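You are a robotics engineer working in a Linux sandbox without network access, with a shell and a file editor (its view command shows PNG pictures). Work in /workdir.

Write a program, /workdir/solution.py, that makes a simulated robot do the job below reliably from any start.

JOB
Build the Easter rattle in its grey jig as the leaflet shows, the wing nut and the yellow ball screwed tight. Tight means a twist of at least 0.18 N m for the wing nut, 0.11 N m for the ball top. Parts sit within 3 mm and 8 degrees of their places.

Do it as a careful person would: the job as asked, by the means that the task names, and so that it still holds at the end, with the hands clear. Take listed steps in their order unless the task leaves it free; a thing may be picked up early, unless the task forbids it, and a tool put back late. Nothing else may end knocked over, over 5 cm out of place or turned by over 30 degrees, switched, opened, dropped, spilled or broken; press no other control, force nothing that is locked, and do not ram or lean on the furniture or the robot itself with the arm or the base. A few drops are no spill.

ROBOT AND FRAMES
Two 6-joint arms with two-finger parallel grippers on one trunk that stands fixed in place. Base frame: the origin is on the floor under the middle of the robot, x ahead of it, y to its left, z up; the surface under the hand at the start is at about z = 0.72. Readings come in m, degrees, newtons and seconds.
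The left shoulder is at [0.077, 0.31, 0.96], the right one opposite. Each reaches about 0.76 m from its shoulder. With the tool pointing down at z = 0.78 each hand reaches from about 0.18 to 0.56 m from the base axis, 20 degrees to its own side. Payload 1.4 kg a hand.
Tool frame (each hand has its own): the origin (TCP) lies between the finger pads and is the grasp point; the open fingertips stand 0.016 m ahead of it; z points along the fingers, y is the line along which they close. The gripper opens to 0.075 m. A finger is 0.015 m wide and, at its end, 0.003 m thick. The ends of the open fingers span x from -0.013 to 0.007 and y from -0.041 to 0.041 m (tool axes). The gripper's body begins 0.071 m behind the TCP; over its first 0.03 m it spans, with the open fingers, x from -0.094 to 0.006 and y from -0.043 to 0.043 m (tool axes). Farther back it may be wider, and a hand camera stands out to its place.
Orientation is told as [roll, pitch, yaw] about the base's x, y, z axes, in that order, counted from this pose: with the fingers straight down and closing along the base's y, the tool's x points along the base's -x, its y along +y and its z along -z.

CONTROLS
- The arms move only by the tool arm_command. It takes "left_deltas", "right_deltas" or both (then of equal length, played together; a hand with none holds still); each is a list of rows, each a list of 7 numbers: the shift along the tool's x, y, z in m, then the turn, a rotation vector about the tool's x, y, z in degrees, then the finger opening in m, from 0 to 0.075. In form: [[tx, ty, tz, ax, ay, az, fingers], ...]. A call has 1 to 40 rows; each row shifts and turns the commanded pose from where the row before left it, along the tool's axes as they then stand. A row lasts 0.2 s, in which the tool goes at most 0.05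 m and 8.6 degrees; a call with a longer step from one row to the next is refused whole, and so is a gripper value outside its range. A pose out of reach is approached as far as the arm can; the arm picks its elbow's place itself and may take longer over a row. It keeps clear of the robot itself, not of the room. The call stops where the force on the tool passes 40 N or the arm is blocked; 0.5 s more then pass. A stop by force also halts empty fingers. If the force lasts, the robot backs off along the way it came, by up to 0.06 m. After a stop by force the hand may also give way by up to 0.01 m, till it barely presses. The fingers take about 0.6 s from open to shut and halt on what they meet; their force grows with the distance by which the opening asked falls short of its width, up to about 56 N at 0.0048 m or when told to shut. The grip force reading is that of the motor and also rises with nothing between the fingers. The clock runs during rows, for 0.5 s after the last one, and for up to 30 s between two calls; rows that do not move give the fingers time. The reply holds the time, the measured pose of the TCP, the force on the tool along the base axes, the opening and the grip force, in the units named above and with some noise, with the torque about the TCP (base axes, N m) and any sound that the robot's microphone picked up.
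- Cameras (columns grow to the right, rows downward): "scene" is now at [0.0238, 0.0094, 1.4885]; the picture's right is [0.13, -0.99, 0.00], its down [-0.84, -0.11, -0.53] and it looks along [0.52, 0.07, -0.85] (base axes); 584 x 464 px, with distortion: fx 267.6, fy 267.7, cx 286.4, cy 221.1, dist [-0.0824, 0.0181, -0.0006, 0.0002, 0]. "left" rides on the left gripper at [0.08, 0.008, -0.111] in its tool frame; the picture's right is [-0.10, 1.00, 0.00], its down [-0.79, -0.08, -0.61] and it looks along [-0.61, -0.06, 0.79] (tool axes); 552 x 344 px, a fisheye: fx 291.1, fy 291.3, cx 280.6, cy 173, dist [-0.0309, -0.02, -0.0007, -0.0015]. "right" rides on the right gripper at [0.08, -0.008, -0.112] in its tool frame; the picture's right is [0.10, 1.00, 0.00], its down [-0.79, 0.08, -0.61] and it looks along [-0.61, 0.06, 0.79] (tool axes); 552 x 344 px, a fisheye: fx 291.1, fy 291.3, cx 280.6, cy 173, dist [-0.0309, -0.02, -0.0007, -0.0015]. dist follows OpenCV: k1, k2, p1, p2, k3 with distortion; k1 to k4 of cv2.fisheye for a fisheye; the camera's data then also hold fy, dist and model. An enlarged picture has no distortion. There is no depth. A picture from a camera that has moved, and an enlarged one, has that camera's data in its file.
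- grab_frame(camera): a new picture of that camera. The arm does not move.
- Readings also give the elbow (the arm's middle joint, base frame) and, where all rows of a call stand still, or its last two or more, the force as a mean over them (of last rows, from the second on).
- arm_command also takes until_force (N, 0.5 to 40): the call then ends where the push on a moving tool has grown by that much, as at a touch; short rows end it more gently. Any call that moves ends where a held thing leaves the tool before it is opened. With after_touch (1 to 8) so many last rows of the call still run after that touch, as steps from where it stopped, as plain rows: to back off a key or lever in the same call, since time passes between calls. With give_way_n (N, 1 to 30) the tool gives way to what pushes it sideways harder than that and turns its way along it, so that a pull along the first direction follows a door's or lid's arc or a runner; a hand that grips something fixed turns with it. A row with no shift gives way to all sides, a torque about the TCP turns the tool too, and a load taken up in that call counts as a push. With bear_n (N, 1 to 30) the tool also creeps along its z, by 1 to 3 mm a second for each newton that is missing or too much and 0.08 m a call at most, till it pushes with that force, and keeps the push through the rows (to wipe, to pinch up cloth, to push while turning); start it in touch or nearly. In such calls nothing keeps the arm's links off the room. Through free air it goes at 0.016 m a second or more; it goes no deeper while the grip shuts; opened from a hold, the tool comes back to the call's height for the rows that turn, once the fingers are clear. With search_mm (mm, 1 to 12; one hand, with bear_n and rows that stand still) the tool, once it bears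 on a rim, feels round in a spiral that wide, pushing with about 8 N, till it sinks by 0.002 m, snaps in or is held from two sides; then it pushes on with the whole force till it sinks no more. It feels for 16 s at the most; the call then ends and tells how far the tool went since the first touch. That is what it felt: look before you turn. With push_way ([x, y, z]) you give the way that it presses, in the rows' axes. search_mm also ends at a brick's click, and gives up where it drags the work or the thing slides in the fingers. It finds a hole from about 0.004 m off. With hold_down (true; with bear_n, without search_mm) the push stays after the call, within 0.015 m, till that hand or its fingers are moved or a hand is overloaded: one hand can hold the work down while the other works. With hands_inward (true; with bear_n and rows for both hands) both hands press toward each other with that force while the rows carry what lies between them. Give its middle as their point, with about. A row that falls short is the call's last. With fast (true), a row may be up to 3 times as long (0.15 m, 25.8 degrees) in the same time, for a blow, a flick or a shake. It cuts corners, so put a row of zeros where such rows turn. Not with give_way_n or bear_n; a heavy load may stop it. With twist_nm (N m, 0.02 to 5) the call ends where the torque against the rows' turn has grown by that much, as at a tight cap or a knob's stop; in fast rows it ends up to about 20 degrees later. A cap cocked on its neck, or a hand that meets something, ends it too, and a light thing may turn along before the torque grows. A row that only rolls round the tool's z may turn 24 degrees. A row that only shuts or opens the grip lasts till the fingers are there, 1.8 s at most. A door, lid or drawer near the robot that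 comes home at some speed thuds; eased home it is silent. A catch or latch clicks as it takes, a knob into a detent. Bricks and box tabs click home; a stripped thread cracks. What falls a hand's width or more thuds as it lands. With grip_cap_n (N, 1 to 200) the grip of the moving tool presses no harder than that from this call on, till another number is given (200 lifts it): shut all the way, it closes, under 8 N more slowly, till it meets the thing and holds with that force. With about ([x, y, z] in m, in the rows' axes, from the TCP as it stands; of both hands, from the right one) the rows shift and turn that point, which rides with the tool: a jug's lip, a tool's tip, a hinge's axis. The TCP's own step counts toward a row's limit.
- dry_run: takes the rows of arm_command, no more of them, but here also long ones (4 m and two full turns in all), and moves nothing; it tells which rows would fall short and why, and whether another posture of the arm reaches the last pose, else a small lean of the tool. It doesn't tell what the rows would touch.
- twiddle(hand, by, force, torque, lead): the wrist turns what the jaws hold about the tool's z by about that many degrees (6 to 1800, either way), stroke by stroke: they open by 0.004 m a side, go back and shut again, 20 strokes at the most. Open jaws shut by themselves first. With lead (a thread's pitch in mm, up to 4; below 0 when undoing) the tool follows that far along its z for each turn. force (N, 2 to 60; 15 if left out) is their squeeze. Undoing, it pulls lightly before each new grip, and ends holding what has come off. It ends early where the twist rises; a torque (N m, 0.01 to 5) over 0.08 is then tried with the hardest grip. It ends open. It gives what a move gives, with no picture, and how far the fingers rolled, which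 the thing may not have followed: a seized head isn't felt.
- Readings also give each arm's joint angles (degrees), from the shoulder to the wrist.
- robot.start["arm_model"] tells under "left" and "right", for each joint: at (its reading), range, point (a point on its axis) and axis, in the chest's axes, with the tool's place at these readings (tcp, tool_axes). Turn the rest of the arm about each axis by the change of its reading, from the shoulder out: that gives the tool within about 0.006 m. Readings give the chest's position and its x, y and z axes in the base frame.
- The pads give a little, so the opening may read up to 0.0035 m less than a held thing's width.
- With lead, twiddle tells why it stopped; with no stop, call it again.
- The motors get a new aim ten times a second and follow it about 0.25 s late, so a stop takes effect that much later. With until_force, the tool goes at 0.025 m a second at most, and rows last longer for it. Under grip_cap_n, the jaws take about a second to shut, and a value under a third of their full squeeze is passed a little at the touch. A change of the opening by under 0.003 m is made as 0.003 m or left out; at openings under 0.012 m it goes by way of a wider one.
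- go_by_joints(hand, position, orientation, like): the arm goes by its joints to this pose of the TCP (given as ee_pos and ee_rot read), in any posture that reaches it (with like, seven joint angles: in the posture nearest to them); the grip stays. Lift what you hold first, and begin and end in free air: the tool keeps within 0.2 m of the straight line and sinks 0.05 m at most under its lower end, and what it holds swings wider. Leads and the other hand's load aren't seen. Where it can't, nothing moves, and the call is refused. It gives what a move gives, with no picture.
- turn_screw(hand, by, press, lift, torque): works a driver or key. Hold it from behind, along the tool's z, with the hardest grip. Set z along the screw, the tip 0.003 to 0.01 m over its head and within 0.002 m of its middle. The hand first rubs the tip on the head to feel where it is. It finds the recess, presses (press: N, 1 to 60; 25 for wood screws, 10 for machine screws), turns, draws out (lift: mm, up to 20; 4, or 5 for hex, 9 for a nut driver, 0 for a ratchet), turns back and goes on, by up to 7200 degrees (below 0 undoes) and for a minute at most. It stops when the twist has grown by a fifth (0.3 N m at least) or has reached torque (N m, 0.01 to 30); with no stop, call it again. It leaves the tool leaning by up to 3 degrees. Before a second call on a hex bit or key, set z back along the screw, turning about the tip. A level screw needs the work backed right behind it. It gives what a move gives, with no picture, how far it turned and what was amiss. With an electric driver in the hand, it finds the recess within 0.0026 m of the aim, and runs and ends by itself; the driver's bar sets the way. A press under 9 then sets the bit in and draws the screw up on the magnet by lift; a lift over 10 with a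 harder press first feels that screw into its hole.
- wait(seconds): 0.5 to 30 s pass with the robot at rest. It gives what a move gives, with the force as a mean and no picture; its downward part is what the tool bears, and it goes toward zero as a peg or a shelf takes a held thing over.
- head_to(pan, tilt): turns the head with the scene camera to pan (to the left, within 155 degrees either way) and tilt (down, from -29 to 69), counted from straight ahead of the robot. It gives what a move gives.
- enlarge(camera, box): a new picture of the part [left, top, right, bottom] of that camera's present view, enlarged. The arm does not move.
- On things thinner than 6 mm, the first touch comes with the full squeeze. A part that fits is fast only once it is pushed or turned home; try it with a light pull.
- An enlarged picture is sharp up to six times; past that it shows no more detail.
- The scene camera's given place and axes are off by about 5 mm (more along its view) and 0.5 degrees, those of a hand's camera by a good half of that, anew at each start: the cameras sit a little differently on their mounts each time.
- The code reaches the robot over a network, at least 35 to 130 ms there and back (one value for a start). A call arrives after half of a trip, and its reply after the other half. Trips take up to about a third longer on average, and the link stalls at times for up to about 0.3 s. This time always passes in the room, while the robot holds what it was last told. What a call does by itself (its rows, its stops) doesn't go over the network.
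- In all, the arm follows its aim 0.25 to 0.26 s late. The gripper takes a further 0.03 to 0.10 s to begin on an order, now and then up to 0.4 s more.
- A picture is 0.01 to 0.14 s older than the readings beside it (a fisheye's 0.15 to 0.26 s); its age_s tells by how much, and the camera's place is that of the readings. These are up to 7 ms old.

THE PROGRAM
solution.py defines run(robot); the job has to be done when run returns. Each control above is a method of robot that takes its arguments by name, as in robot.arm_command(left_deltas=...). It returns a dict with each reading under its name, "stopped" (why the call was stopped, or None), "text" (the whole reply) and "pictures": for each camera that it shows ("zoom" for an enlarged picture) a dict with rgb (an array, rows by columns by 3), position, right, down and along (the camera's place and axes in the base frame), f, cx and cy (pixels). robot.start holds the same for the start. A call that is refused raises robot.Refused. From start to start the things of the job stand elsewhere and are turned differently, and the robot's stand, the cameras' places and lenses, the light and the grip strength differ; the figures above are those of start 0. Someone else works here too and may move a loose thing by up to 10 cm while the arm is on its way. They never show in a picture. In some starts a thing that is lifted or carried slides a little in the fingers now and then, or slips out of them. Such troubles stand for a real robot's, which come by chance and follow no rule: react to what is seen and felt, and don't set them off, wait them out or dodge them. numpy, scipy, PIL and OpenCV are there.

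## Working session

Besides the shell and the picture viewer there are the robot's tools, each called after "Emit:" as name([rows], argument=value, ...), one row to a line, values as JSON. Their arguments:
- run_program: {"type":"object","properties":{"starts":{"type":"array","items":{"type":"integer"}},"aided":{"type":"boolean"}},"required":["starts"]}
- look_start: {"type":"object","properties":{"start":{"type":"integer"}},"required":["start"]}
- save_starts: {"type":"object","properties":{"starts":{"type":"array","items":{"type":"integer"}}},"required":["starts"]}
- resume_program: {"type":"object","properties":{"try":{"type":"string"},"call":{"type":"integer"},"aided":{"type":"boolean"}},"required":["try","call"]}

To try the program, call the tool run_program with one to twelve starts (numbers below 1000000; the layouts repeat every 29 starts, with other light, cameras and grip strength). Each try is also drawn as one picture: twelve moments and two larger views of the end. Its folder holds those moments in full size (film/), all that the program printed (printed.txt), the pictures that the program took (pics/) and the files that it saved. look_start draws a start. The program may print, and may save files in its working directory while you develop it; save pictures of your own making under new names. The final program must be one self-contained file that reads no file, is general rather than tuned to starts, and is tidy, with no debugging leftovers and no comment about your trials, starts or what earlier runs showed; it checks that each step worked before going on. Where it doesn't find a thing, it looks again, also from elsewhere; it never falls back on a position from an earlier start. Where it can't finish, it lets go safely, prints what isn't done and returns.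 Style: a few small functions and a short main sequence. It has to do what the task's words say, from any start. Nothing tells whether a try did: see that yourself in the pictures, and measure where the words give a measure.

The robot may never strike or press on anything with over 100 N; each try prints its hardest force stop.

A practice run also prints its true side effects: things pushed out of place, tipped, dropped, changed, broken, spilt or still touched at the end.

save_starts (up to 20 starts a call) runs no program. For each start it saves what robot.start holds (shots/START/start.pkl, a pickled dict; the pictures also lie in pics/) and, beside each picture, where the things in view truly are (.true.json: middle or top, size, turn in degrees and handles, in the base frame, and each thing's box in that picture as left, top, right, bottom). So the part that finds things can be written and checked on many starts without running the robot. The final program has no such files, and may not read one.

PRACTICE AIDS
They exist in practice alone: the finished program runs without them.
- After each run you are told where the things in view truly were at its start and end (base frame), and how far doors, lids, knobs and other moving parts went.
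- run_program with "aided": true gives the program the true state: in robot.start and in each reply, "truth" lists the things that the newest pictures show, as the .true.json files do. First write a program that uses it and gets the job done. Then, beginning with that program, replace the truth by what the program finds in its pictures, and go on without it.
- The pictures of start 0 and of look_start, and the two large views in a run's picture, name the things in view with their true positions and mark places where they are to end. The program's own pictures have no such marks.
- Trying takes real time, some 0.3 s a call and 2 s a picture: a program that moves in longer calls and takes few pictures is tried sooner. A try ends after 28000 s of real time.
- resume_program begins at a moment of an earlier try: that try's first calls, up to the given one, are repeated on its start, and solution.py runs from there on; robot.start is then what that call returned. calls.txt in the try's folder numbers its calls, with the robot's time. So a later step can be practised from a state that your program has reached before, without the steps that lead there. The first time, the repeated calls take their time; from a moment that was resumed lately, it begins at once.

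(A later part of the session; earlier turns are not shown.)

```bash
cd /workdir; cat src/a_geometry.py src/b_vision.py
```

```text
"""Build the Easter rattle in its jig with two arms.

Every part has an edge model. The head camera finds the parts, the hand cameras
measure them and the arms' own errors, and a planner picks a grasp that reaches
both the part and its place, by way of the table where one grasp cannot.
"""
import functools
import itertools

import cv2
import numpy as np
from scipy.linalg import block_diag
from scipy.spatial.transform import Rotation

TABLE = 0.72
inv, norm = np.linalg.inv, np.linalg.norm


class Trouble(Exception):
    """A step did not work."""


# ---------------------------------------------------------------- poses

def rot(v):
    return Rotation.from_rotvec(np.array(v, float)).as_matrix()


def rotvec(R):
    return Rotation.from_matrix(np.array(R)).as_rotvec()


def rx(degrees):
    return rot(np.multiply.outer(np.radians(degrees), [1, 0, 0]))


def ry(degrees):
    return rot(np.multiply.outer(np.radians(degrees), [0, 1, 0]))


def rz(degrees):
    return rot(np.multiply.outer(np.radians(degrees), [0, 0, 1]))


def pose(p=(0, 0, 0), R=np.eye(3)):
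    T = np.zeros(np.broadcast_shapes(np.shape(p)[:-1], R.shape[:-2]) + (4, 4))
    T[..., :3, :3], T[..., :3, 3], T[..., 3, 3] = R, p, 1
    return T


def up(height):
    return pose([0, 0, height])


def apply(T, points):
    return np.asarray(points) @ T[:3, :3].T + T[:3, 3]


def yaw(T):
    return np.degrees(np.arctan2(T[1, 0], T[0, 0]))


def unit(v):
    return v / np.maximum(norm(v, axis=-1, keepdims=True), 1e-12)


def twist(T):
    return np.r_[T[:3, 3], rotvec(T[:3, :3])]


def untwist(d):
    return pose(d[:3], rot(d[3:]))


def adjoint(T):
    """Carries a small shift and turn from the frame T into the frame that T is given in."""
    R = T[:3, :3]
    return np.block([[R, np.cross(T[:3, 3], R.T).T], [np.zeros((3, 3)), R]])


def doubt(mm, degrees):
    """The covariance of a pose with these standard errors."""
    return np.diag(np.r_[np.broadcast_to(mm, 3) / 1000, np.radians(np.broadcast_to(degrees, 3))] ** 2)


# ---------------------------------------------------------------- shapes (drawn in mm)

SIDEWAYS = np.array([[0, 0, 1], [1, 0, 0], [0, 1, 0]], float)
FACING = rx(90)


def circle(r, x=0, y=0, n=24):
    a = np.arange(n) * 2 * np.pi / n
    return np.c_[x + r * np.cos(a), y + r * np.sin(a)]


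def oblong(x0, x1, y0, y1, r=0):
    if not r:
        return np.array([[x1, y1], [x0, y1], [x0, y0], [x1, y0]], float)
    arcs = circle(r, n=16)[np.add.outer(4 * np.arange(4), np.arange(5)) % 16]
    return (oblong(x0 + r, x1 - r, y0 + r, y1 - r)[:, None] + arcs).reshape(-1, 2)


def square(width, r=0):
    return oblong(-width / 2, width / 2, -width / 2, width / 2, r)


def loft(levels, hole=False, R=np.eye(3)):
    """Edges, triangles and triangle signs of a body through (outline, height) levels."""
    a = np.array([np.c_[xy, np.full(len(xy), z)] for xy, z in levels]) @ R.T / 1000
    b = np.roll(a, -1, 1)
    sign = -1 if hole else 1
    side = sign * unit(np.cross(b[1:] - a[:-1], a[1:] - b[:-1]))
    cap = np.tile(R[:, 2], (1, a.shape[1], 1))
    faces = np.concatenate([-cap, side, cap])
    edges = np.concatenate([np.stack([a, b, faces[:-1], faces[1:]], 2),
                            np.stack([a[:-1], a[1:], np.roll(side, 1, 1), side], 2)])
    tris = [np.stack([a[:-1], b[:-1], b[1:], side], 2), np.stack([a[:-1], b[1:], a[1:], side], 2)]
    signs = [np.ones(2 * side[..., 0].size)]
    for k, normal in ((0, -cap[0]), (-1, cap[0])):
        mid = np.tile(a[k].mean(0), (a.shape[1], 1))
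        tris.append(np.stack([mid, a[k], b[k], normal], 1))
        signs.append(sign * np.sign(np.cross(a[k] - mid, b[k] - mid) @ R[:, 2]))
    return edges.reshape(-1, 4, 3), np.concatenate([t.reshape(-1, 4, 3) for t in tris]), np.concatenate(signs)


def prism(xy, z0, z1, **more):
    return loft([(xy, z0), (xy, z1)], **more)


def turned(profile, x=0, y=0, n=24):
    return loft([(circle(r, x, y, n), z) for r, z in profile])


def bore(r, x, y, depth):
    return prism(circle(r, x, y), 0, depth, hole=True)


def decal(xy, z):
    """A painted outline on an upward face."""
    edges = prism(xy, z - 1, z)[0][len(xy):2 * len(xy)]
    edges[:, 2] = 0
    return edges, np.zeros((0, 4, 3)), np.zeros(0)


class Shape:
    """Edges are (start, end, normal, normal); triangles are (corner, corner, corner, normal)."""

    def __init__(self, *lofts, creases=True):
        self.edges, self.tris, self.signs = (np.concatenate(x) for x in zip(*lofts))
        self.sharp = creases & ((self.edges[:, 2] * self.edges[:, 3]).sum(1) < 0.8)
        self.corners = self.edges[:, 0]
        self.middle = (self.corners.min(0) + self.corners.max(0)) / 2
        self.size = norm(np.ptp(self.corners, axis=0))

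    def placed(self, T):
        """Edges, triangles and signs in another frame."""
        edges, tris = self.edges @ T[:3, :3].T, self.tris @ T[:3, :3].T
        edges[:, :2] += T[:3, 3]
        tris[:, :3] += T[:3, 3]
        return edges, tris, self.signs

    @functools.lru_cache(None)
    def cloud(self, gap):
        """Points all over the surface, about a gap apart."""
        points = []
        for tri in self.tris[self.signs > 0, :3]:
            n = int(norm(tri - np.roll(tri, 1, 0), axis=1).max() / gap * 1.5) + 1
            i, j = np.triu_indices(n + 1)
            points.append(np.c_[i, j - i, n - j] @ tri / n)
        return thin(np.concatenate(points), gap)


def thin(points, gap):
    """One point of each cell of a grid; the outermost is kept."""
    points = points[np.argsort(-norm(points - points.mean(0), axis=1))]
    return points[np.unique(np.floor(points / gap) @ [1, 1e4, 1e8], return_index=True)[1]]


def part_shapes():
    pillar = [[28.9, 7.5], [28.9, 85.9], [21, 85.9], [21, 79.9], [-21, 79.9], [-21, 85.9], [-28.9, 85.9], [-28.9, 7.5]]
    rails = [[65, 0], [65, 14], [53.5, 14], [53.5, 5], [-53.5, 5], [-53.5, 14], [-65, 14], [-65, 0]]
    wing = [[6.6, 2.3], [15, 7], [15.8, 14.2], [15.2, 16.3], [13.1, 17.5], [9, 17.2], [5.4, 8.8]]
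    tooth = np.array([[12.76, -2.5], [21.9, -1.92], [21.9, 1.92], [12.76, 2.5]])
    rim = oblong(120, 180, -20, 20, 3.25)
    slotted = np.vstack([rim[:10], [[120, 2.05], [148.3, 2.05], [148.3, -2.05], [120, -2.05]], rim[10:]])
    cheek = prism(oblong(-20, 180, -20, 20, 6.2), 0, 8)
    return dict(
        jig=Shape(prism(oblong(-54.9, 205.3, -40, 40), 0, 7.5), prism(square(55.5), 7.5, 45.5),
                  prism(square(23), 7.5, 45.5, hole=True), prism(pillar, 135.2, 165, R=SIDEWAYS)),
        rack=Shape(prism(oblong(-110, 110, -45, 45), 0, 30)),
        rest=Shape(prism(rails, -75, 75, R=FACING)),
        handle=Shape(loft([(square(19.6, 2.1), 0), (square(22, 3.2), 1.2), (square(22, 3.2), 70.8), (square(19.6, 2.1), 72)]),
                     prism(circle(7.45), 72, 80.8), loft([(square(10), 80.8), (square(10), 104), (square(8), 105.2)]),
                     turned([(4.5, 105.2), (4.5, 113.2), (3.5, 114.2)]), turned([(2.85, 114.2), (2.85, 124.4), (1.85, 125.4)])),
        plain=Shape(cheek, bore(8, 0, 0, 8), turned([(2.95, 8), (2.95, 53.2), (1.95, 54.2)], 166, 0, 16),
                    *[turned([(3, 8), (3, 21), (2, 22)], 134, y, 16) for y in (-11.5, 11.5)]),
        cog=Shape(prism(np.vstack([tooth @ R[:2, :2].T for R in rz(np.arange(22.5, 360, 45))]), 0, 24),
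                  prism(square(10.5), 0, 24, hole=True)),
        block=Shape(prism(slotted, 0, 25), bore(3.6, 134, 11.5, 25), bore(3.6, 134, -11.5, 25), bore(3.6, 166, 0, 25)),
        reed=Shape(prism(oblong(-65, 65, -1.5, 1.5), 0, 24)),
        painted=Shape(cheek, bore(5, 0, 0, 8), bore(3.6, 166, 0, 8), *[decal(circle(4.6, x), 8) for x in (43.6, 87.7, 131.9)],
                      *[decal(oblong(e - 20, 180 - e, e - 20, 20 - e, 7.1 - e), 8) for e in (2.9, 4.3)]),
        nut=Shape(turned([(7, 0), (5.8, 8.9)]), bore(3.2, 0, 0, 8.9),
                  *[prism(wing, -1.55, 1.55, R=rz(a) @ FACING) for a in (0, 180)]),
        ball=Shape(turned([(11, 0), (15, 7.1), (15, 19.5), (8.1, 27.6)], n=32)))


SHAPES = part_shapes()


@functools.lru_cache(None)
def fingers(width_mm):
    """Both fingers in the tool's frame: (z, far edge, thickness) from the palm to the tips."""
    levels = [(-61, -95.4, 25.5), (-54.7, -95.4, 24.5), (-49, -74, 23.5), (-38, -53.4, 19),
              (-20, -36.9, 11.4), (-10.1, -28.5, 7.5), (14.5, -6.2, 3.2), (16, -4.2, 2.9)]
    return Shape(*[loft([(oblong(far, 6.8 + (16 - z) / 250,
                                 *sorted(side * (width_mm / 2 + np.array([(10 - z) / 21.4, thick])))), z)
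                         for z, far, thick in levels]) for side in (-1, 1)], creases=False)


PALM = Shape(prism(oblong(-90, 7, -45, 45), -88, -61), turned([(30, -205), (30, -88)], -44, n=12),
             prism(oblong(-20, 80, -12, 12), -122, -110), prism(oblong(-17, 8, -20, 20), -161, -136, R=ry(-37.7)))


@functools.lru_cache(None)
def hand_points(width_mm):
    """Points on the hand, and for each the class of clearance it needs: least at the fingertips."""
    jaws = fingers(width_mm).cloud(0.003)
    groups = [jaws[jaws[:, 2] > -0.005], thin(jaws[(jaws[:, 2] <= -0.005) & (jaws[:, 2] > -0.04)], 0.006),
              thin(np.r_[jaws[jaws[:, 2] <= -0.04], PALM.cloud(0.006)], 0.012)]
    return np.concatenate(groups), np.repeat([0, 1, 2], [len(g) for g in groups])


# ---------------------------------------------------------------- kinematics (radians)

SIDES = dict(left=1, right=-1)
DOWN = np.diag([-1., 1., -1.])
LIMITS = np.radians([[-140, -80, 27, -82, 8, -112], [165, 110, 165, 82, 172, 112]])
UPPER_ARM, FOREARM, ELBOW_BEND = 0.264, np.hypot(0.245, 0.06), np.arctan2(0.06, 0.245)


def joints(side, T):
    """Joint angles for tool poses; out of reach, the elbow comes out straight."""
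    x, z = T[..., :3, 0], T[..., :3, 2]
    dot = lambda a, b: (a * b).sum(-1)
    wrist = T[..., :3, 3] - 0.044 * x - 0.1663 * z - [0.06, 0.3 * side, 0.96]
    out = unit(wrist * [1, 1, 0])
    across = np.cross([0, 0, 1], out)
    fifth = unit(np.cross(z, across))
    link = np.cross(across, fifth)
    r, h = dot(wrist - 0.074 * link, out) - 0.02, (wrist - 0.074 * link)[..., 2]
    elbow = np.arccos(((r * r + h * h - UPPER_ARM ** 2 - FOREARM ** 2) / (2 * UPPER_ARM * FOREARM)).clip(-1, 1))
    q2 = np.arctan2(r, h) - np.arctan2(FOREARM * np.sin(elbow), UPPER_ARM + FOREARM * np.cos(elbow))
    q3 = elbow + ELBOW_BEND
    return np.stack([-side * np.arctan2(out[..., 1], out[..., 0]), q2, q3,
                     np.arctan2(-fifth[..., 2], dot(fifth, out)) - q2 - q3 + np.pi,
                     np.pi / 2 + side * np.arctan2(dot(z, across), dot(z, link)),
                     side * np.arctan2(dot(x, np.cross(z, fifth)), -dot(x, fifth))], -1)


def chain(side, q):
    """The tool's pose, and a point and the axis of each joint."""
    points = np.array([[.06, 0, -.04], [.08, 0, 0], [.08, 0, .264], [.325, 0, .324], [.325, 0, .25], [.325, 0, .25]])
    points = points + [0, 0.3 * side, 0.96]
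    axes = np.array([[0, 0, -side], [0, 1, 0], [0, 1, 0], [0, 1, 0], [side, 0, 0], [0, 0, side]], float)
    T = np.eye(4)
    for k, R in enumerate(rot(axes * (q - np.radians([0, 0, 90, 90, 90, 0]))[:, None])):
        step = pose(points[k] - R @ points[k], R)
        points[k], axes[k], T = apply(T, points[k]), T[:3, :3] @ axes[k], T @ step
    return T @ pose([0.281, 0.3 * side, 1.0437], DOWN), points, axes


def slack(side, T):
    """How many degrees tool poses keep from the nearest joint limit; below zero they are out of reach."""
    q = joints(side, T)
    return np.degrees(np.minimum(q - LIMITS[0], LIMITS[1] - q).min(-1))


# ---------------------------------------------------------------- measuring in pictures

RANDOM = np.random.default_rng(0)


class Body:
    """A rigid thing or a camera with its believed pose: in the room, or riding on an arm's tool."""

    def __init__(self, shape, local, arm=None, name=''):
        self.shape, self.local, self.arm, self.name = shape, local, arm, name
        self.middle = pose(shape.middle) if shape else np.eye(4)

    @property
    def T(self):
        return self.arm.tool @ self.local if self.arm else self.local

    @property
    def centre(self):
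        return self.T @ self.middle

    def correct(self, d):
        self.local = self.local @ self.middle @ untwist(d) @ inv(self.middle)

    def moved(self, d):
        twin = Body(self.shape, self.T, name=self.name)
        twin.middle = self.middle
        twin.correct(d)
        return twin

    def motion(self):
        return adjoint(self.centre)


class Belief:
    """A Kalman filter over the errors of all poses and of the arms' readings."""

    def __init__(self):
        self.P, self.rows = np.zeros((0, 0)), {}

    def enrol(self, member, cov):
        self.rows[member] = slice(len(self.P), len(self.P) + len(cov))
        self.P = block_diag(self.P, cov)

    def loosen(self, member, cov):
        self.P[self.rows[member], self.rows[member]] += cov

    def motion(self, body):
        """How the errors move a body in the room."""
        A = np.zeros((6, len(self.P)))
        for member in (body, getattr(body, 'arm', None)):
            if member in self.rows:
                A[:, self.rows[member]] = member.motion()
        return A

    def place(self, body, T, cov, arm, like):
        """Put a body at T, in the room or on an arm. It shares the error of the body `like`, plus cov."""
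        if body not in self.rows:
            self.enrol(body, cov)
        A, k = self.motion(like) - self.motion(arm), self.rows[body]
        body.arm, body.local = arm, inv(arm.tool) @ T if arm else T
        A = adjoint(inv(body.centre)) @ A
        shared = A @ self.P
        self.P[k], self.P[:, k] = shared, shared.T
        self.P[k, k] = shared @ A.T + cov

    def measure(self, view, body, others, drifts=(0,), fixed=(), least=0.3):
        """Learn from a body's edges in a picture. Tells whether the body was seen.

        The body may have moved by the first covariance in drifts, or by a later one if that fits clearly better.
        The edges of bodies fixed to it help to find it.
        """
        A = adjoint(inv(body.centre)) @ (self.motion(body) - self.motion(view.camera))
        S = A @ self.P @ A.T + (doubt(0.8, 0.5) if fixed else doubt(0.12, 0.12))
        whole = body.moved(np.zeros(6))
        if fixed:
            whole.shape = Shape(*[b.shape.placed(inv(body.T) @ b.T) for b in (body, *fixed)])
        fits = [locate(view, whole, S + drift, [b for b in others if b not in (body, *fixed)]) for drift in drifts]
        best = np.argmax([fit[0] - 0.07 * k for k, fit in enumerate(fits)])
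        score, d, information = fits[best]
        NOTE(body, fits, best)
        if score < least:
            return False
        if body in self.rows:
            self.loosen(body, drifts[best])
        W = inv(S + drifts[best])
        gain = self.P @ A.T
        step = gain @ W @ d
        self.P = self.P - gain @ (W - W @ inv(W + information) @ W) @ gain.T
        self.P = (self.P + self.P.T) / 2
        for member, k in self.rows.items():
            member.correct(step[k])
        return True


def gradients(rgb, blur):
    image = rgb.astype(np.float32)
    grey = image.mean(2, keepdims=True)
    gain = np.float32(140 / np.percentile(grey[::4, ::4], 75).clip(70, 200))
    image = cv2.GaussianBlur(2 * image - grey, (0, 0), blur) * gain
    return [cv2.Sobel(image, cv2.CV_32F, *order, ksize=3, scale=1 / 8) for order in ((1, 0), (0, 1))]


def shrunk(image, k):
    return cv2.resize(image, None, fx=1 / k, fy=1 / k, interpolation=cv2.INTER_AREA)


class View:
    """Enlarged pictures of one camera, stitched into one."""

    def __init__(self, pictures, camera):
        self.camera, self.f, self.maps = camera, np.mean([p['f'] for p in pictures]), {}
        corners = np.array([(np.array([(0, 0), p['rgb'].shape[1::-1]]) - (p['cx'], p['cy'])) * self.f / p['f']
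                            for p in pictures])
        self.c = -corners.min((0, 1))
        self.size = np.round(corners.max((0, 1)) + self.c).astype(int)
        self.rgb = np.zeros((*self.size[::-1], 3), np.uint8)
        for p, (corner, _) in zip(pictures, corners):
            cv2.warpAffine(p['rgb'], np.c_[np.eye(2) * self.f / p['f'], corner + self.c], tuple(self.size), self.rgb,
                           cv2.INTER_CUBIC, cv2.BORDER_TRANSPARENT)
        self.grad = gradients(self.rgb, 1.0)

    def pixels(self, X):
        P = apply(inv(self.camera.T), X)
        return self.f * P[..., :2] / np.maximum(P[..., 2:], 1e-3) + self.c

    def on_level(self, pixel, z):
        T = self.camera.T
        ray = T[:3, :3] @ np.r_[(pixel - self.c) / self.f, 1]
        return T[:3, 3] + ray * (z - T[2, 3]) / ray[2]

    def edge_maps(self, k):
        """How clearly an edge of each of eight directions shows in the picture shrunk k times."""
        if k not in self.maps:
            gx, gy = gradients(shrunk(self.rgb, k), 0.6)
            s = np.array([norm(gx * np.cos(a) + gy * np.sin(a), axis=2) for a in np.arange(8) * np.pi / 8])
            s = np.maximum(s - 1.5 * np.roll(s, 4, 0), 0)
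            self.maps[k] = np.float32(s / (s + 8))
        return self.maps[k]


def hidden(eye, X, bodies):
    """Which of the points X the bodies hide from the eye."""
    out = np.zeros(len(X), bool)
    for body in bodies:
        shape, back = body.shape, inv(body.T)
        origin = apply(back, eye)
        rays = apply(back, X) - origin
        far = norm(rays, axis=1)
        near = np.flatnonzero(~out & (norm(np.cross(rays, shape.middle - origin), axis=1) < far * shape.size / 2))
        if len(near):
            tris = shape.tris[:, :3] - origin
            depth = (tris[:, 0] * shape.tris[:, 3]).sum(1)
            front = depth < 0
            tris, rays = tris[front], np.float32(rays[near] * (1 - 0.0006 / far[near, None]))
            walls = unit(np.sign(np.linalg.det(tris))[:, None, None] * np.cross(tris, np.roll(tris, -1, 1)))
            hit = rays @ np.float32(shape.tris[front, 3].T) < np.float32(depth[front])
            for k in range(3):
                hit &= rays @ np.float32(walls[:, k].T) > 0
            out[near] = hit @ np.float32(shape.signs[front]) > 0.5
    return out


def outline(view, body, others, gap=5.0):
    """Points on a body's visible edges: their places, and their pixels and normals in the picture."""
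    eye, edges = view.camera.T[:3, 3], body.shape.edges
    sight = apply(inv(body.T), eye) - edges[:, 0]
    one, two = (sight * edges[:, 2]).sum(1) > 0, (sight * edges[:, 3]).sum(1) > 0
    ends = apply(body.T, edges[(one != two) | body.shape.sharp & one, :2])
    depth = apply(inv(view.camera.T), ends)[..., 2].clip(0.03)
    length = norm(np.cross(ends[:, 1] - ends[:, 0], unit(ends.mean(1) - eye)), axis=1) * view.f / depth.mean(1)
    total = np.r_[0, np.cumsum(length)]
    at = np.arange(gap / 2, total[-1], gap)
    k = np.searchsorted(total, at) - 1
    along = ends[k, 1] - ends[k, 0]
    X = ends[k, 0] + along * ((at - total[k]) / length[k])[:, None]
    uv = view.pixels(X)
    keep = np.flatnonzero(((uv > 5) & (uv < view.size - 6)).all(1))
    keep = keep[~hidden(eye, X[keep], [body, *others])]
    return X[keep], uv[keep], unit(view.pixels(X[keep] + along[keep] / 100) - uv[keep]) @ [[0, 1], [-1, 0]]


def edge_offsets(view, uv, normal, reach):
    """Offsets along the normals at which the picture shows edges, and how clear these are."""
    steps = np.arange(-reach, reach + 1, dtype=np.float32)
    gx = gy = 0
    for aside in (-1.5, 0, 1.5):
        at = np.float32((uv + aside * normal[:, ::-1] * [1, -1])[:, None] + steps[:, None] * normal[:, None])
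        gx, gy = (s + cv2.remap(g, at, None, cv2.INTER_LINEAR) / 3 for s, g in zip((gx, gy), view.grad))
    nx, ny = normal[:, 0, None, None], normal[:, 1, None, None]
    across, along = norm(gx * nx + gy * ny, axis=2), norm(gx * ny - gy * nx, axis=2)
    a, b, c = across[:, :-2], across[:, 1:-1], across[:, 2:]
    clear = np.maximum(b - 2 * along[:, 1:-1] - 1, 0) * ((b > a) & (b >= c))
    return steps[1:-1] + (0.5 * (a - c) / np.minimum(a - 2 * b + c, -1e-6)).clip(-0.5, 0.5), clear / (clear + 5)


def leverage(view, body, X, normal):
    """Pixels that each edge point goes along its normal for a shift and turn of the body."""
    P = apply(inv(view.camera.T), X)
    g = np.c_[normal, -(normal * P[:, :2]).sum(1) / P[:, 2]] * view.f / P[:, 2:]
    g = g @ view.camera.T[:3, :3].T @ body.T[:3, :3]
    return np.c_[g, np.cross(apply(inv(body.centre), X), g)]


def slide(view, body, others, reach, k):
    """Slide a body's outline over the picture shrunk k times: the best score and its shift in pixels."""
    X, uv, normal = outline(view, body, others, 3.0 * k)
    r = int(reach / k) + 1
    score = np.zeros((2 * r + 1, 2 * r + 1), np.float32)
    directions = np.round(np.arctan2(normal[:, 1], normal[:, 0]) * 8 / np.pi).astype(int) % 8
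    for b, (u, v) in zip(directions, np.round((uv + 0.5) / k - 0.5).astype(int)):
        patch = view.edge_maps(k)[b, max(v - r, 0):v + r + 1, max(u - r, 0):u + r + 1]
        top, left = max(r - v, 0), max(r - u, 0)
        score[top:top + patch.shape[0], left:left + patch.shape[1]] += patch
    v, u = np.unravel_index(score.argmax(), score.shape)
    return score.max() / (len(X) + 5), k * np.array([u - r, v - r])


def align(view, body, S, others, d, blurs):
    """Refine the body's displacement d: the share of its edges that match, d, and the information gained."""
    W = inv(S)
    for blur in blurs:
        moved = body.moved(d)
        X, uv, normal = outline(view, moved, others)
        if len(X) < 12:
            return 0.0, d, 0 * W
        J, step = leverage(view, moved, X, normal), np.zeros(6)
        at, clear = edge_offsets(view, uv, normal, int(2.5 * blur) + 2)
        for _ in range(5):
            near = np.exp(-0.5 * ((at - (J @ step)[:, None]) / blur) ** 2)
            p = clear * near / ((clear * near).sum(1, keepdims=True) + 0.15) / (2 * blur ** 2)
            information = J.T @ (J * p.sum(1)[:, None])
            step = np.linalg.solve(information + W, J.T @ (p * at).sum(1) - W @ d)
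        d = d + step
    return (np.minimum(2 * clear, 1) * near).max(1).mean() - 0.003 * d @ W @ d, d, information


def locate(view, body, S, others):
    """Find a body that is off its believed pose by the covariance S, from several first guesses."""
    X, uv, normal = outline(view, body, others)
    if len(X) < 12:
        return 0.0, np.zeros(6), np.zeros((6, 6))
    J = leverage(view, body, X, normal)
    spread = np.sqrt(np.percentile((J @ S * J).sum(1), 90))
    guesses = [(np.zeros(6), (3, 2, 1.5, 1.2))]
    if spread > 2:
        k, slid = int(np.clip(np.sqrt(spread), 2, 6)), []
        pull = np.linalg.solve(J.T @ J + inv(S), J.T @ normal)
        for d in [np.zeros(6), *RANDOM.multivariate_normal(np.zeros(6), S, int(min(2 * spread, 30)))]:
            score, shift = slide(view, body.moved(d), others, 3.5 * spread, k)
            slid.append((score, d + pull @ shift))
        guesses += [(d, (1.5 * k, k, 2, 1.5, 1.2, 1.2)) for _, d in sorted(slid, key=lambda s: -s[0])[:3]]
    return max((align(view, body, S, others, *guess) for guess in guesses), key=lambda fit: fit[0])


# ---------------------------------------------------------------- finding things on the table

COLOURS = dict(  # hue, saturation and value, the table being white
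    jig=((170, .05, .2), (270, .45, .95)), rack=((14, .3, .12), (30, .8, .65)), rest=((14, .35, .08), (30, 1, .5)),
    handle=((25, .42, .25), (37, .8, 1)), plain=((28, .33, .55), (42, .68, 1.3)), cog=((12, .5, .08), (32, 1, .95)),
    block=((95, .3, .08), (155, 1, .8)), reed=((29, .3, .35), (46, .8, 1.2)), painted=((-15, .6, .4), (12, 1, 1.4)),
    nut=((32, .45, .2), (50, 1, 1.1)), ball=((36, .65, .55), (54, 1, 1.4)))


def resting(shape, R, xy, z=TABLE):
    """The pose of a thing turned by R that rests at height z with its middle over xy."""
    return pose(np.r_[xy[:2] - R[:2] @ shape.middle, z - (shape.corners @ R[2]).min()], R)


def level_doubt(T, mm, degrees):
    """The covariance, in the frame T, of errors given along the room's axes."""
    turn = block_diag(T[:3, :3], T[:3, :3])
    return turn.T @ doubt(mm, degrees) @ turn


def silhouette(view, body, k):
    """A body's silhouette in the picture shrunk k times, and where its corner lies."""
    tris = (view.pixels(apply(body.T, body.shape.tris[body.shape.signs > 0, :3])) + 0.5) / k - 0.5
    corner = np.floor(tris.min((0, 1))).astype(int) - 4
    tris = np.int32(np.round((tris - corner) * 16))
    mask = np.zeros(tris.max((0, 1))[::-1] // 16 + 6, np.uint8)
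    for tri in tris:
        cv2.fillConvexPoly(mask, tri, 1, cv2.LINE_8, 4)
    return mask, corner


def coloured(view, name, area, known):
    """The pixels over an area of the table that have a thing's colour and show no known thing."""
    free = cv2.fillConvexPoly(np.zeros(view.size[::-1], np.uint8), np.int32(view.pixels(area)), 1)
    white = np.median(view.rgb[::4, ::4][free[::4, ::4] > 0], axis=0)
    hsv = cv2.cvtColor(cv2.GaussianBlur(view.rgb, (0, 0), 0.8) / np.float32(white), cv2.COLOR_RGB2HSV)
    hsv[..., 0] = (hsv[..., 0] + 60) % 360 - 60
    for body in known:
        mask, corner = silhouette(view, body, 1)
        free &= 1 - cv2.warpAffine(cv2.dilate(mask, np.ones((3, 3))), np.c_[np.eye(2), corner], tuple(view.size))
    return np.float32(free & cv2.inRange(hsv, *np.array(COLOURS[name], float)))


def candidates(view, name, turns, z, mask):
    """Poses at which a thing's silhouette covers the mask, the best first, with their scores."""
    shape = SHAPES[name]
    k = 2 if shape.size < 0.1 else 4
    mask, size = shrunk(mask, k), int(shape.size * view.f / 0.9 / k)
    dense, padded, r = cv2.GaussianBlur(mask, (0, 0), size / 6), np.pad(mask, 2 * size), size // 3
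    found, peak = [], dense.max()
    for _ in range(4):
        v, u = np.unravel_index(dense.argmax(), dense.shape)
        if dense[v, u] <= 0.15 * peak:
            break
        cv2.circle(dense, (int(u), int(v)), int(0.6 * size), 0, -1)
        for R in turns:
            body = Body(shape, resting(shape, R, view.on_level(k * np.array([u, v]), z + shape.middle[2]), z), name=name)
            inside, corner = silhouette(view, body, k)
            around = cv2.dilate(inside, np.ones((7, 7))) - inside
            (left, top), (rows, columns) = (corner + 2 * size - r).clip(0), np.add(inside.shape, 2 * r)
            score = cv2.matchTemplate(padded[top:top + rows, left:left + columns],
                                      np.float32(inside / inside.sum() - 0.7 * around / around.sum()), cv2.TM_CCORR)
            shift = k * (np.array(np.unravel_index(score.argmax(), score.shape)[::-1]) - r)
            middle = body.centre[:3, 3]
            body.local[:3, 3] += view.on_level(view.pixels(middle) + shift, middle[2]) - middle
            found.append((score.max(), body))
    return sorted(found, key=lambda f: -f[0])
```

```bash
cd /workdir; cat src/c_plan.py src/d_arm.py
```

```text
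# ---------------------------------------------------------------- planning grasps

WORK_AREA = np.c_[oblong(-0.46, 0.58, -0.25, 0.2), np.zeros(4)]  # in the jig's frame
SAFE_HEIGHT = TABLE + 0.17
PAD = np.array([0.0025, 0, 0.012])  # the point of the finger pads that is laid on a grip point
MAKESHIFT = 4  # the cost of a grip that is good for carrying a part, but not for fitting it


class Ground:
    """Height maps of what stands on the table, widened for each class of hand points."""
    CLEARANCES = ((2, 0.0008), (2, 0.003), (7, 0.005))  # sideways in mm, upward in m

    def __init__(self, frame, bodies, surroundings=True):
        self.back = pose([0.6, 0.5, 0]) @ inv(frame)
        height = np.zeros((1400, 900), np.float32)
        if surroundings:
            height[1160:, 300:] = 0.14
            height = np.maximum(height, np.float32(np.clip((np.arange(900) - 650) * 0.004, 0, 0.3)))
        for body in bodies:
            i, j, z = self.cells(self.back @ body.T, body.shape.cloud(0.0012))
            np.maximum.at(height, (i, j), np.float32(z))
        self.taken = height > 0
        self.maps = np.array([cv2.dilate(height, np.ones((2 * r + 1, 2 * r + 1))) + lift for r, lift in self.CLEARANCES])

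    @staticmethod
    def cells(T, points):
        x, y, z = np.moveaxis(np.float32(T[..., :3, :3]) @ np.float32(points.T) + np.float32(T[..., :3, 3:]), -2, 0)
        return np.int32(x * 1000).clip(0, 1399), np.int32(y * 1000).clip(0, 899), z

    def room(self, T, points, classes):
        """The least height to spare under points that ride with each of the poses T."""
        i, j, z = self.cells(self.back @ T, points)
        return (z - self.maps[classes, i, j]).min(-1)

    def elbow_room(self, T, points):
        """How far points that ride with the poses T keep from all things, the table's edges and the jig's shadow."""
        free = np.uint8(~self.taken)
        free[:185] = free[:, :280] = free[480:870, 500:] = 0
        return cv2.distanceTransform(free, cv2.DIST_L2, 3)[self.cells(self.back @ T, points)[:2]].min(-1) / 1000

    def admits(self, tools, widths, extra):
        """Whether the hand is clear at each tool pose, with its jaws wider than the grip by extra (mm)."""
        clear = np.zeros(len(tools), bool)
        for width in np.unique(widths):
            for k in np.array_split(np.flatnonzero(widths == width), len(tools) // 500 + 1):
                clear[k] = self.room(tools[k], *hand_points(min(width + extra, 75))) > 0
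        return clear


def grip_points(name):
    """Where to grip a part: (x and z in mm, a turn that takes x to the direction of closing, cost)."""
    faces = [(x, z, rz(90), abs(x - 80) / 40 + max(z - 4, 0) / 5) for x in range(20, 160, 15) for z in (4, 5.7, 7.2)]
    all_round = rz(np.arange(0, 180, 15))
    return dict(
        handle=[(0, z, R, cost) for z, cost in ((36, 1), (50, 0), (58, 0.2), (92, 1.5)) for R in rz([0, 90])],
        plain=faces + [(166, 36, R, MAKESHIFT) for R in all_round],
        cog=[(0, z, R, z / 20) for z in (10, 15, 19) for R in rz(np.arange(22.5, 180, 45))],
        block=[(x, z, rz(90), abs(x - 150) / 20 + z / 20) for x in (138, 150, 162) for z in (12, 18)]
        + [(150, z, rz(0), MAKESHIFT) for z in (12, 18)],
        reed=[(x, z, rz(90), abs(x) / 30 + z / 20) for x in (-45, -30, -15, 0, 15) for z in (12, 17)],
        painted=faces,
        nut=[(0, 12, rz(0), 0), (0, 10, rz(0), 0.2), (0, 8, rz(90), 1)] + [(0, 8, R, MAKESHIFT) for R in ry(np.arange(30, 160, 15))],
        ball=[(0, z, R, z / 10 - 1.1) for z in (11, 16) for R in all_round])[name]


@functools.lru_cache(None)
def grasps(name):
    """All tool poses in a part's frame that grip it, with their widths in mm and their costs."""
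    tools, widths, costs = [], [], []
    for x, z, turn, cost in grip_points(name):
        frame = pose([x / 1000, 0, z / 1000], turn)
        near = apply(inv(frame), SHAPES[name].cloud(0.001))
        span = near[norm(near[:, 1:], axis=1) < 0.005, 0]
        middle, width = apply(frame, [(span.min() + span.max()) / 2, 0, 0]), round(np.ptp(span) * 1000)
        R = np.concatenate([turn @ rz(-90) @ ry(np.arange(0, 360, 5)) @ flip for flip in rz([0, 180])])
        clear = [T for T in pose(middle - R @ PAD, R) if clear_of_itself(name, T, width)]
        tools, widths, costs = tools + clear, widths + [width] * len(clear), costs + [cost] * len(clear)
    return np.array(tools), np.array(widths), np.array(costs, float)


def clear_of_itself(name, tool, width):
    """Whether a grasp keeps the hand off the rest of the part."""
    x, y, z = apply(inv(tool), SHAPES[name].cloud(0.002)).T * 1000
    in_palm = (z < -55) & (x < 13) & (x > -102) & (abs(y) < 50)
    in_finger = (abs(y) > width / 2 + 2.5) & (abs(y) < width / 2 + 30) & (z < 17) & (x < 8) & (x > z - 23)
    return not (in_palm | in_finger | (norm([x - 87, y, z + 120], axis=0) < 30)).any()


def strain(side, tools):
    """A cost for tool poses that lean far or come near a joint limit; infinite out of reach."""
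    spare = slack(side, tools)
    lean = np.degrees(np.arccos(-tools[..., 2, 2].clip(-1, 1)))
    backward = np.degrees(np.arcsin(tools[..., 2, 0].clip(0, 1)))
    cost = ((lean - 15) / 30) ** 2 + backward / 20 + np.maximum(20 - spare, 0) ** 2 / 80 + np.maximum(8 - spare, 0)
    return np.where((spare > 0) & (lean < 80), cost, np.inf)


def grasp_costs(side, name, poses, ground, among=None):
    """The cost of each grasp for holding a part at all these poses; the first is where the jaws work."""
    tools, widths, _ = grasps(name)
    cost = np.full(len(tools), np.inf)
    k = np.flatnonzero((poses[0] @ tools)[:, 2, 2] < -0.17) if among is None else among
    cost[k] = np.max([strain(side, T @ tools[k]) for T in poses], axis=0)
    checks = [(poses[0], 6, np.inf), (poses[0], 1, np.inf), *[(T, 16, np.inf) for T in poses[2:]], (poses[0], 12, 1.5)]
    for T, extra, penalty in checks:
        k = np.flatnonzero(np.isfinite(cost))
        cost[k[~ground.admits(T @ tools[k], widths[k], extra)]] += penalty
    return cost


def stopovers(name, jig, ground):
    """Free poses on the table at which a part can be set down, and their costs."""
    shape, count = SHAPES[name], 8000
    leans = [0, 10, -10, 20, -20, 90] if name == 'nut' else [0]
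    lean = RANDOM.integers(len(leans), size=count)
    rests = np.array([resting(shape, R, np.zeros(2), 0) for R in rx(leans)])
    places = RANDOM.uniform([-0.4, -0.21, 0], [0.54, 0.1, 0], (count, 3))
    spots = jig @ pose(places, rz(RANDOM.uniform(0, 360, count))) @ rests[lean]
    room = ground.elbow_room(spots, thin(shape.cloud(0.002), 0.012))
    keep = np.flatnonzero(room > 0.012)[:1500]
    return spots[keep], 3 * np.exp(-room[keep] / 0.03) + abs(np.sin(np.radians(2 * np.array(leans))))[lean[keep]]


def best_stopover(name, jig, ground, fetch, deliver):
    """The cheapest (cost, side, grasp, pose) for setting a part down between a grasp of fetch and one of deliver."""
    tools, widths, _ = grasps(name)
    spots, total = stopovers(name, jig, ground)
    bare, ups = Ground(jig, [], surroundings=False), (inv(jig) @ spots)[:, 2].round(4)

    def options(costs):
        """For each spot the best cost, side and grasp."""
        best = np.tile([np.inf, 0, 0], (len(spots), 1))
        for upward, (side, cost) in itertools.product(np.unique(ups, axis=0), costs.items()):
            rows, k = np.flatnonzero((ups == upward).all(1)), np.flatnonzero(np.isfinite(cost))
            k = k[(spots[rows[0]] @ tools[k])[:, 2, 2] < -0.17]
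            k = k[bare.admits(spots[rows[0]] @ tools[k], widths[k], 12)]
            k = k[np.argsort(cost[k] + 2 * RANDOM.random(len(k)))[:25]]
            if len(k):
                at = spots[rows, None] @ tools[k]
                sums = cost[k] + np.maximum(strain(side, at), strain(side, up(0.04) @ at))
                found = np.c_[sums.min(1), np.full(len(rows), side), k[sums.argmin(1)]]
                best[rows] = np.where(found[:, :1] < best[rows, :1], found, best[rows])
        return best

    first, second = options(fetch), options(deliver)
    total = total + first[:, 0] + np.minimum(second[:, 0], 30)
    for n in np.argsort(total)[:np.isfinite(total).sum()]:
        k = np.int32([first[n, 2], second[n, 2]] if np.isfinite(second[n, 0]) else [first[n, 2]])
        if ground.admits(spots[n] @ tools[k], widths[k], 14).all():
            return total[n], int(first[n, 1]), k[0], spots[n]
    return np.inf, 0, 0, None


# ---------------------------------------------------------------- the arms

def tool_reading(reply, name):
    return pose(reply[name + '_ee_pos'], Rotation.from_euler('xyz', reply[name + '_ee_rot'], True).as_matrix() @ DOWN)


def camera_pose(picture):
    return pose(picture['position'], rot(rotvec(np.c_[picture['right'], picture['down'], picture['along']])))


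def enlarged(robot, name, camera, points):
    """An enlarged picture of the part of a camera's view that holds these points."""
    lens, P = camera.lens, apply(inv(camera.T), points)
    off_axis = np.arctan2(norm(P[:, :2], axis=1), P[:, 2])[:, None]
    r = off_axis if lens['model'] == 'fisheye' else np.tan(off_axis.clip(0, 1))
    uv = lens['f'] * unit(P[:, :2]) * r * (1 + lens['dist'][0] * r ** 2 + lens['dist'][1] * r ** 4) + (lens['cx'], lens['cy'])
    size = np.array(lens['rgb'].shape[1::-1])
    lo = uv.min(0).clip(0, size - 60)
    hi = uv.max(0).clip(lo + 60, size)
    return robot.enlarge(camera=name, box=[int(v) for v in (*lo, *hi)])['pictures']['zoom']


def rows_along(aim, poses, opening, stride=0.04):
    """Rows, rounded as the robot rounds them, that lead from the aim through the poses; and the aim at their end."""
    rows = []
    for T in poses:
        d = twist(inv(aim) @ T)
        count = max(int(np.ceil(max(norm(d[:3]) / stride, np.degrees(norm(d[3:])) / 8.2))), 1)
        for left in range(count, 0, -1):
            d = twist(inv(aim) @ T) / left
            shift, turn = d[:3].round(4), np.degrees(d[3:]).round(2)
            rows.append([*shift.tolist(), *turn.tolist(), opening])
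            aim = aim @ pose(shift, rot(np.radians(turn)))
    return rows, aim


class Arm:
    """An arm: `aim` is the commanded pose, `read` the reading, and `tool` the believed true pose.

    Its errors are six joint offsets, six joints' give under gravity, and a shift and turn of its base.
    """

    def __init__(self, robot, name, belief):
        self.robot, self.name, self.side, self.belief = robot, name, SIDES[name], belief
        self.errors, self.held, self.grasp, self.opening = np.zeros(16), None, None, 0.075
        self.reply = robot.start
        self.mount = inv(tool_reading(robot.start, name)) @ camera_pose(robot.start['pictures'][name])
        self.camera = Body(None, self.mount, self)
        self.camera.lens = robot.start['pictures'][name]
        belief.enrol(self.camera, doubt(3.5, 0.3))
        belief.enrol(self, self.first_doubt())
        self.aim = self.read = tool_reading(robot.start, name)
        self.correct(0)

    def first_doubt(self):
        """The joints may be off by degrees, yet over the table the fingertips are off by millimetres only."""
        information = np.diag(np.r_[np.radians([1, 1, 1.3, 2, 2, 2, 0.01, 0.2, 0.3, 0.8, 0.8, 0.8]), [0.003] * 3, 0.005] ** -2)
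        for x, y in ((0.35, 0), (0.35, 0.4), (0.52, 0.2)):
            self.read = pose([x, y * self.side, 0.8], ry(-25) @ DOWN)
            self.correct(0)
            shift = (adjoint(pose(-self.read[:3, 3])) @ self.motion())[:3]
            information += shift.T @ shift / 0.01 ** 2
        return inv(information)

    @property
    def width(self):
        return self.reply[self.name + '_width']

    @property
    def jaws(self):
        return Body(fingers(round(self.width * 1000, 1)), np.eye(4), self, 'fingers')

    @property
    def base(self):
        return pose(self.errors[12:15], rot([0, 0, self.errors[15]]))

    def loads(self, q):
        """The torque of the arm's weight on each joint."""
        T, points, axes = chain(self.side, q)
        places = [points[1], points[1:3].mean(0), points[2:4].mean(0), points[3], points[5], apply(T, [-0.03, 0, -0.1])]
        weights = np.outer([0, 1.4, 1.0, 0.4, 0.4, 0.8], [0, 0, -9.81])
        return np.array([np.cross(places[j:] - points[j], weights[j:]).sum(0) @ axes[j] for j in range(6)])

    def correct(self, d):
        self.errors = self.errors + d
        q = joints(self.side, self.read)
        self.load = self.loads(q)
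        T, self.points, self.axes = chain(self.side, q + self.errors[:6] + self.errors[6:12] * self.load)
        self.tool = self.base @ T

    def motion(self):
        turns = np.c_[np.cross(self.points, self.axes), self.axes].T
        return np.c_[turns, turns * self.load, np.eye(6)[:, [0, 1, 2, 5]]]

    def reading_at(self, T):
        """What the arm will read when its tool truly is at T."""
        q = joints(self.side, inv(self.base) @ T)
        q = q - self.errors[:6] - self.errors[6:12] * self.loads(q)
        q[2] = max(q[2], ELBOW_BEND + 0.08)
        return chain(self.side, q)[0]

    def note(self, read):
        """Take a new reading; the farther the arm went, the less its errors are known."""
        d = twist(inv(self.read) @ read)
        way = min(norm(d[:3]) / 0.15 + norm(d[3:]), 1.5)
        self.belief.loosen(self, np.diag(np.r_[np.radians([0.1] * 3 + [0.2] * 3), np.zeros(10)] ** 2) * (way + 0.03))
        self.read = read
        self.correct(0)

    def send(self, aims, stride=0.04, rest=0, **options):
        """Lead the aim through poses. Tells why the robot stopped early, if it did."""
        rows, self.aim = rows_along(self.aim, aims, self.opening, stride)
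        rows += [[0] * 6 + [self.opening]] * rest
        for k in range(0, len(rows), 40):
            self.reply = self.robot.arm_command(**{self.name + '_deltas': rows[k:k + 40]}, **options)
            self.note(tool_reading(self.reply, self.name))
            if self.reply['stopped']:
                self.aim = self.read
                return self.reply['stopped']

    def follow(self, poses, stride=0.04):
        stopped = self.send([self.reading_at(T) for T in poses], stride, rest=1)
        if stopped:
            raise Trouble(f'the {self.name} arm was stopped: {stopped}')

    def go(self, T, stride=0.02):
        """Go in a straight line."""
        d = twist(inv(self.tool) @ T)
        count = int(norm(d[:3]) / 0.02) + 1
        self.follow([self.tool @ untwist(d * k / count) for k in range(1, count + 1)], stride)

    def settle(self, T, within=0.001):
        """Work off what the joints' friction has left of the way to T."""
        lead = np.zeros(3)
        for _ in range(4):
            error = (T - self.tool)[:3, 3]
            if norm(error) < within:
                break
            lead = (lead + 0.7 * error).clip(-0.007, 0.007)
            self.follow([pose(lead) @ T])

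    def set_jaws(self, opening):
        self.opening = float(np.clip(opening, 0, 0.075))
        self.send([], rest=1)

    def riders(self):
        """Points on the hand and on what it holds, in the tool's frame."""
        points = thin(hand_points(75)[0], 0.015)
        return np.r_[points, apply(self.held.local, thin(self.held.shape.cloud(0.002), 0.008))] if self.held else points

    def above(self, T, points):
        """T, raised toward the safe height as far as the arm reaches."""
        need = max(SAFE_HEIGHT - apply(T, points)[:, 2].min(), 0)
        raised = pose(np.outer(np.linspace(0, need, 12), [0, 0, 1])) @ T
        return raised[max(np.cumprod(slack(self.side, raised) > -3).sum() - 1, 0)]

    def travel(self, T, ground):
        """Rise, swing over everything on the table, and come down to T."""
        points = self.riders()
        start, end = self.above(self.tool, points), self.above(T, points)
        a, b = joints(self.side, start), joints(self.side, end)
        share = np.linspace(0, 1, int(np.degrees(abs(b - a).max()) / 6) + 3)
        for tuck in np.radians([0, 15, 30, 45]):
            path = []
            for q in a + np.outer(share, b - a) + np.outer(np.sin(np.pi * share), [0, -0.6, 1, -0.4, 0, 0]) * tuck:
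                while apply(chain(self.side, q)[0], points)[:, 2].min() < SAFE_HEIGHT - 0.001:
                    q[1] -= 0.02
                path.append(chain(self.side, q)[0])
            if ground.room(np.array(path), points, 2).min() > 0.01:
                break
        self.go(start)
        self.follow([*path[:1] * 2, *path, *path[-1:], end])
        self.go(T)

    def park(self, pan, ground):
        """Leave the work area and the head camera's view."""
        R = rz(55 * self.side + pan / 2)
        T = pose([0.06, 0.3 * self.side, 0.97] + 0.25 * R[:, 0], R @ DOWN)
        if norm((self.tool - T)[:3, 3]) > 0.04:
            self.travel(T, ground)

    def view(self, points):
        picture = enlarged(self.robot, self.name, self.camera, points)
        self.note(camera_pose(picture) @ inv(self.mount))
        return View([picture], self.camera)
```

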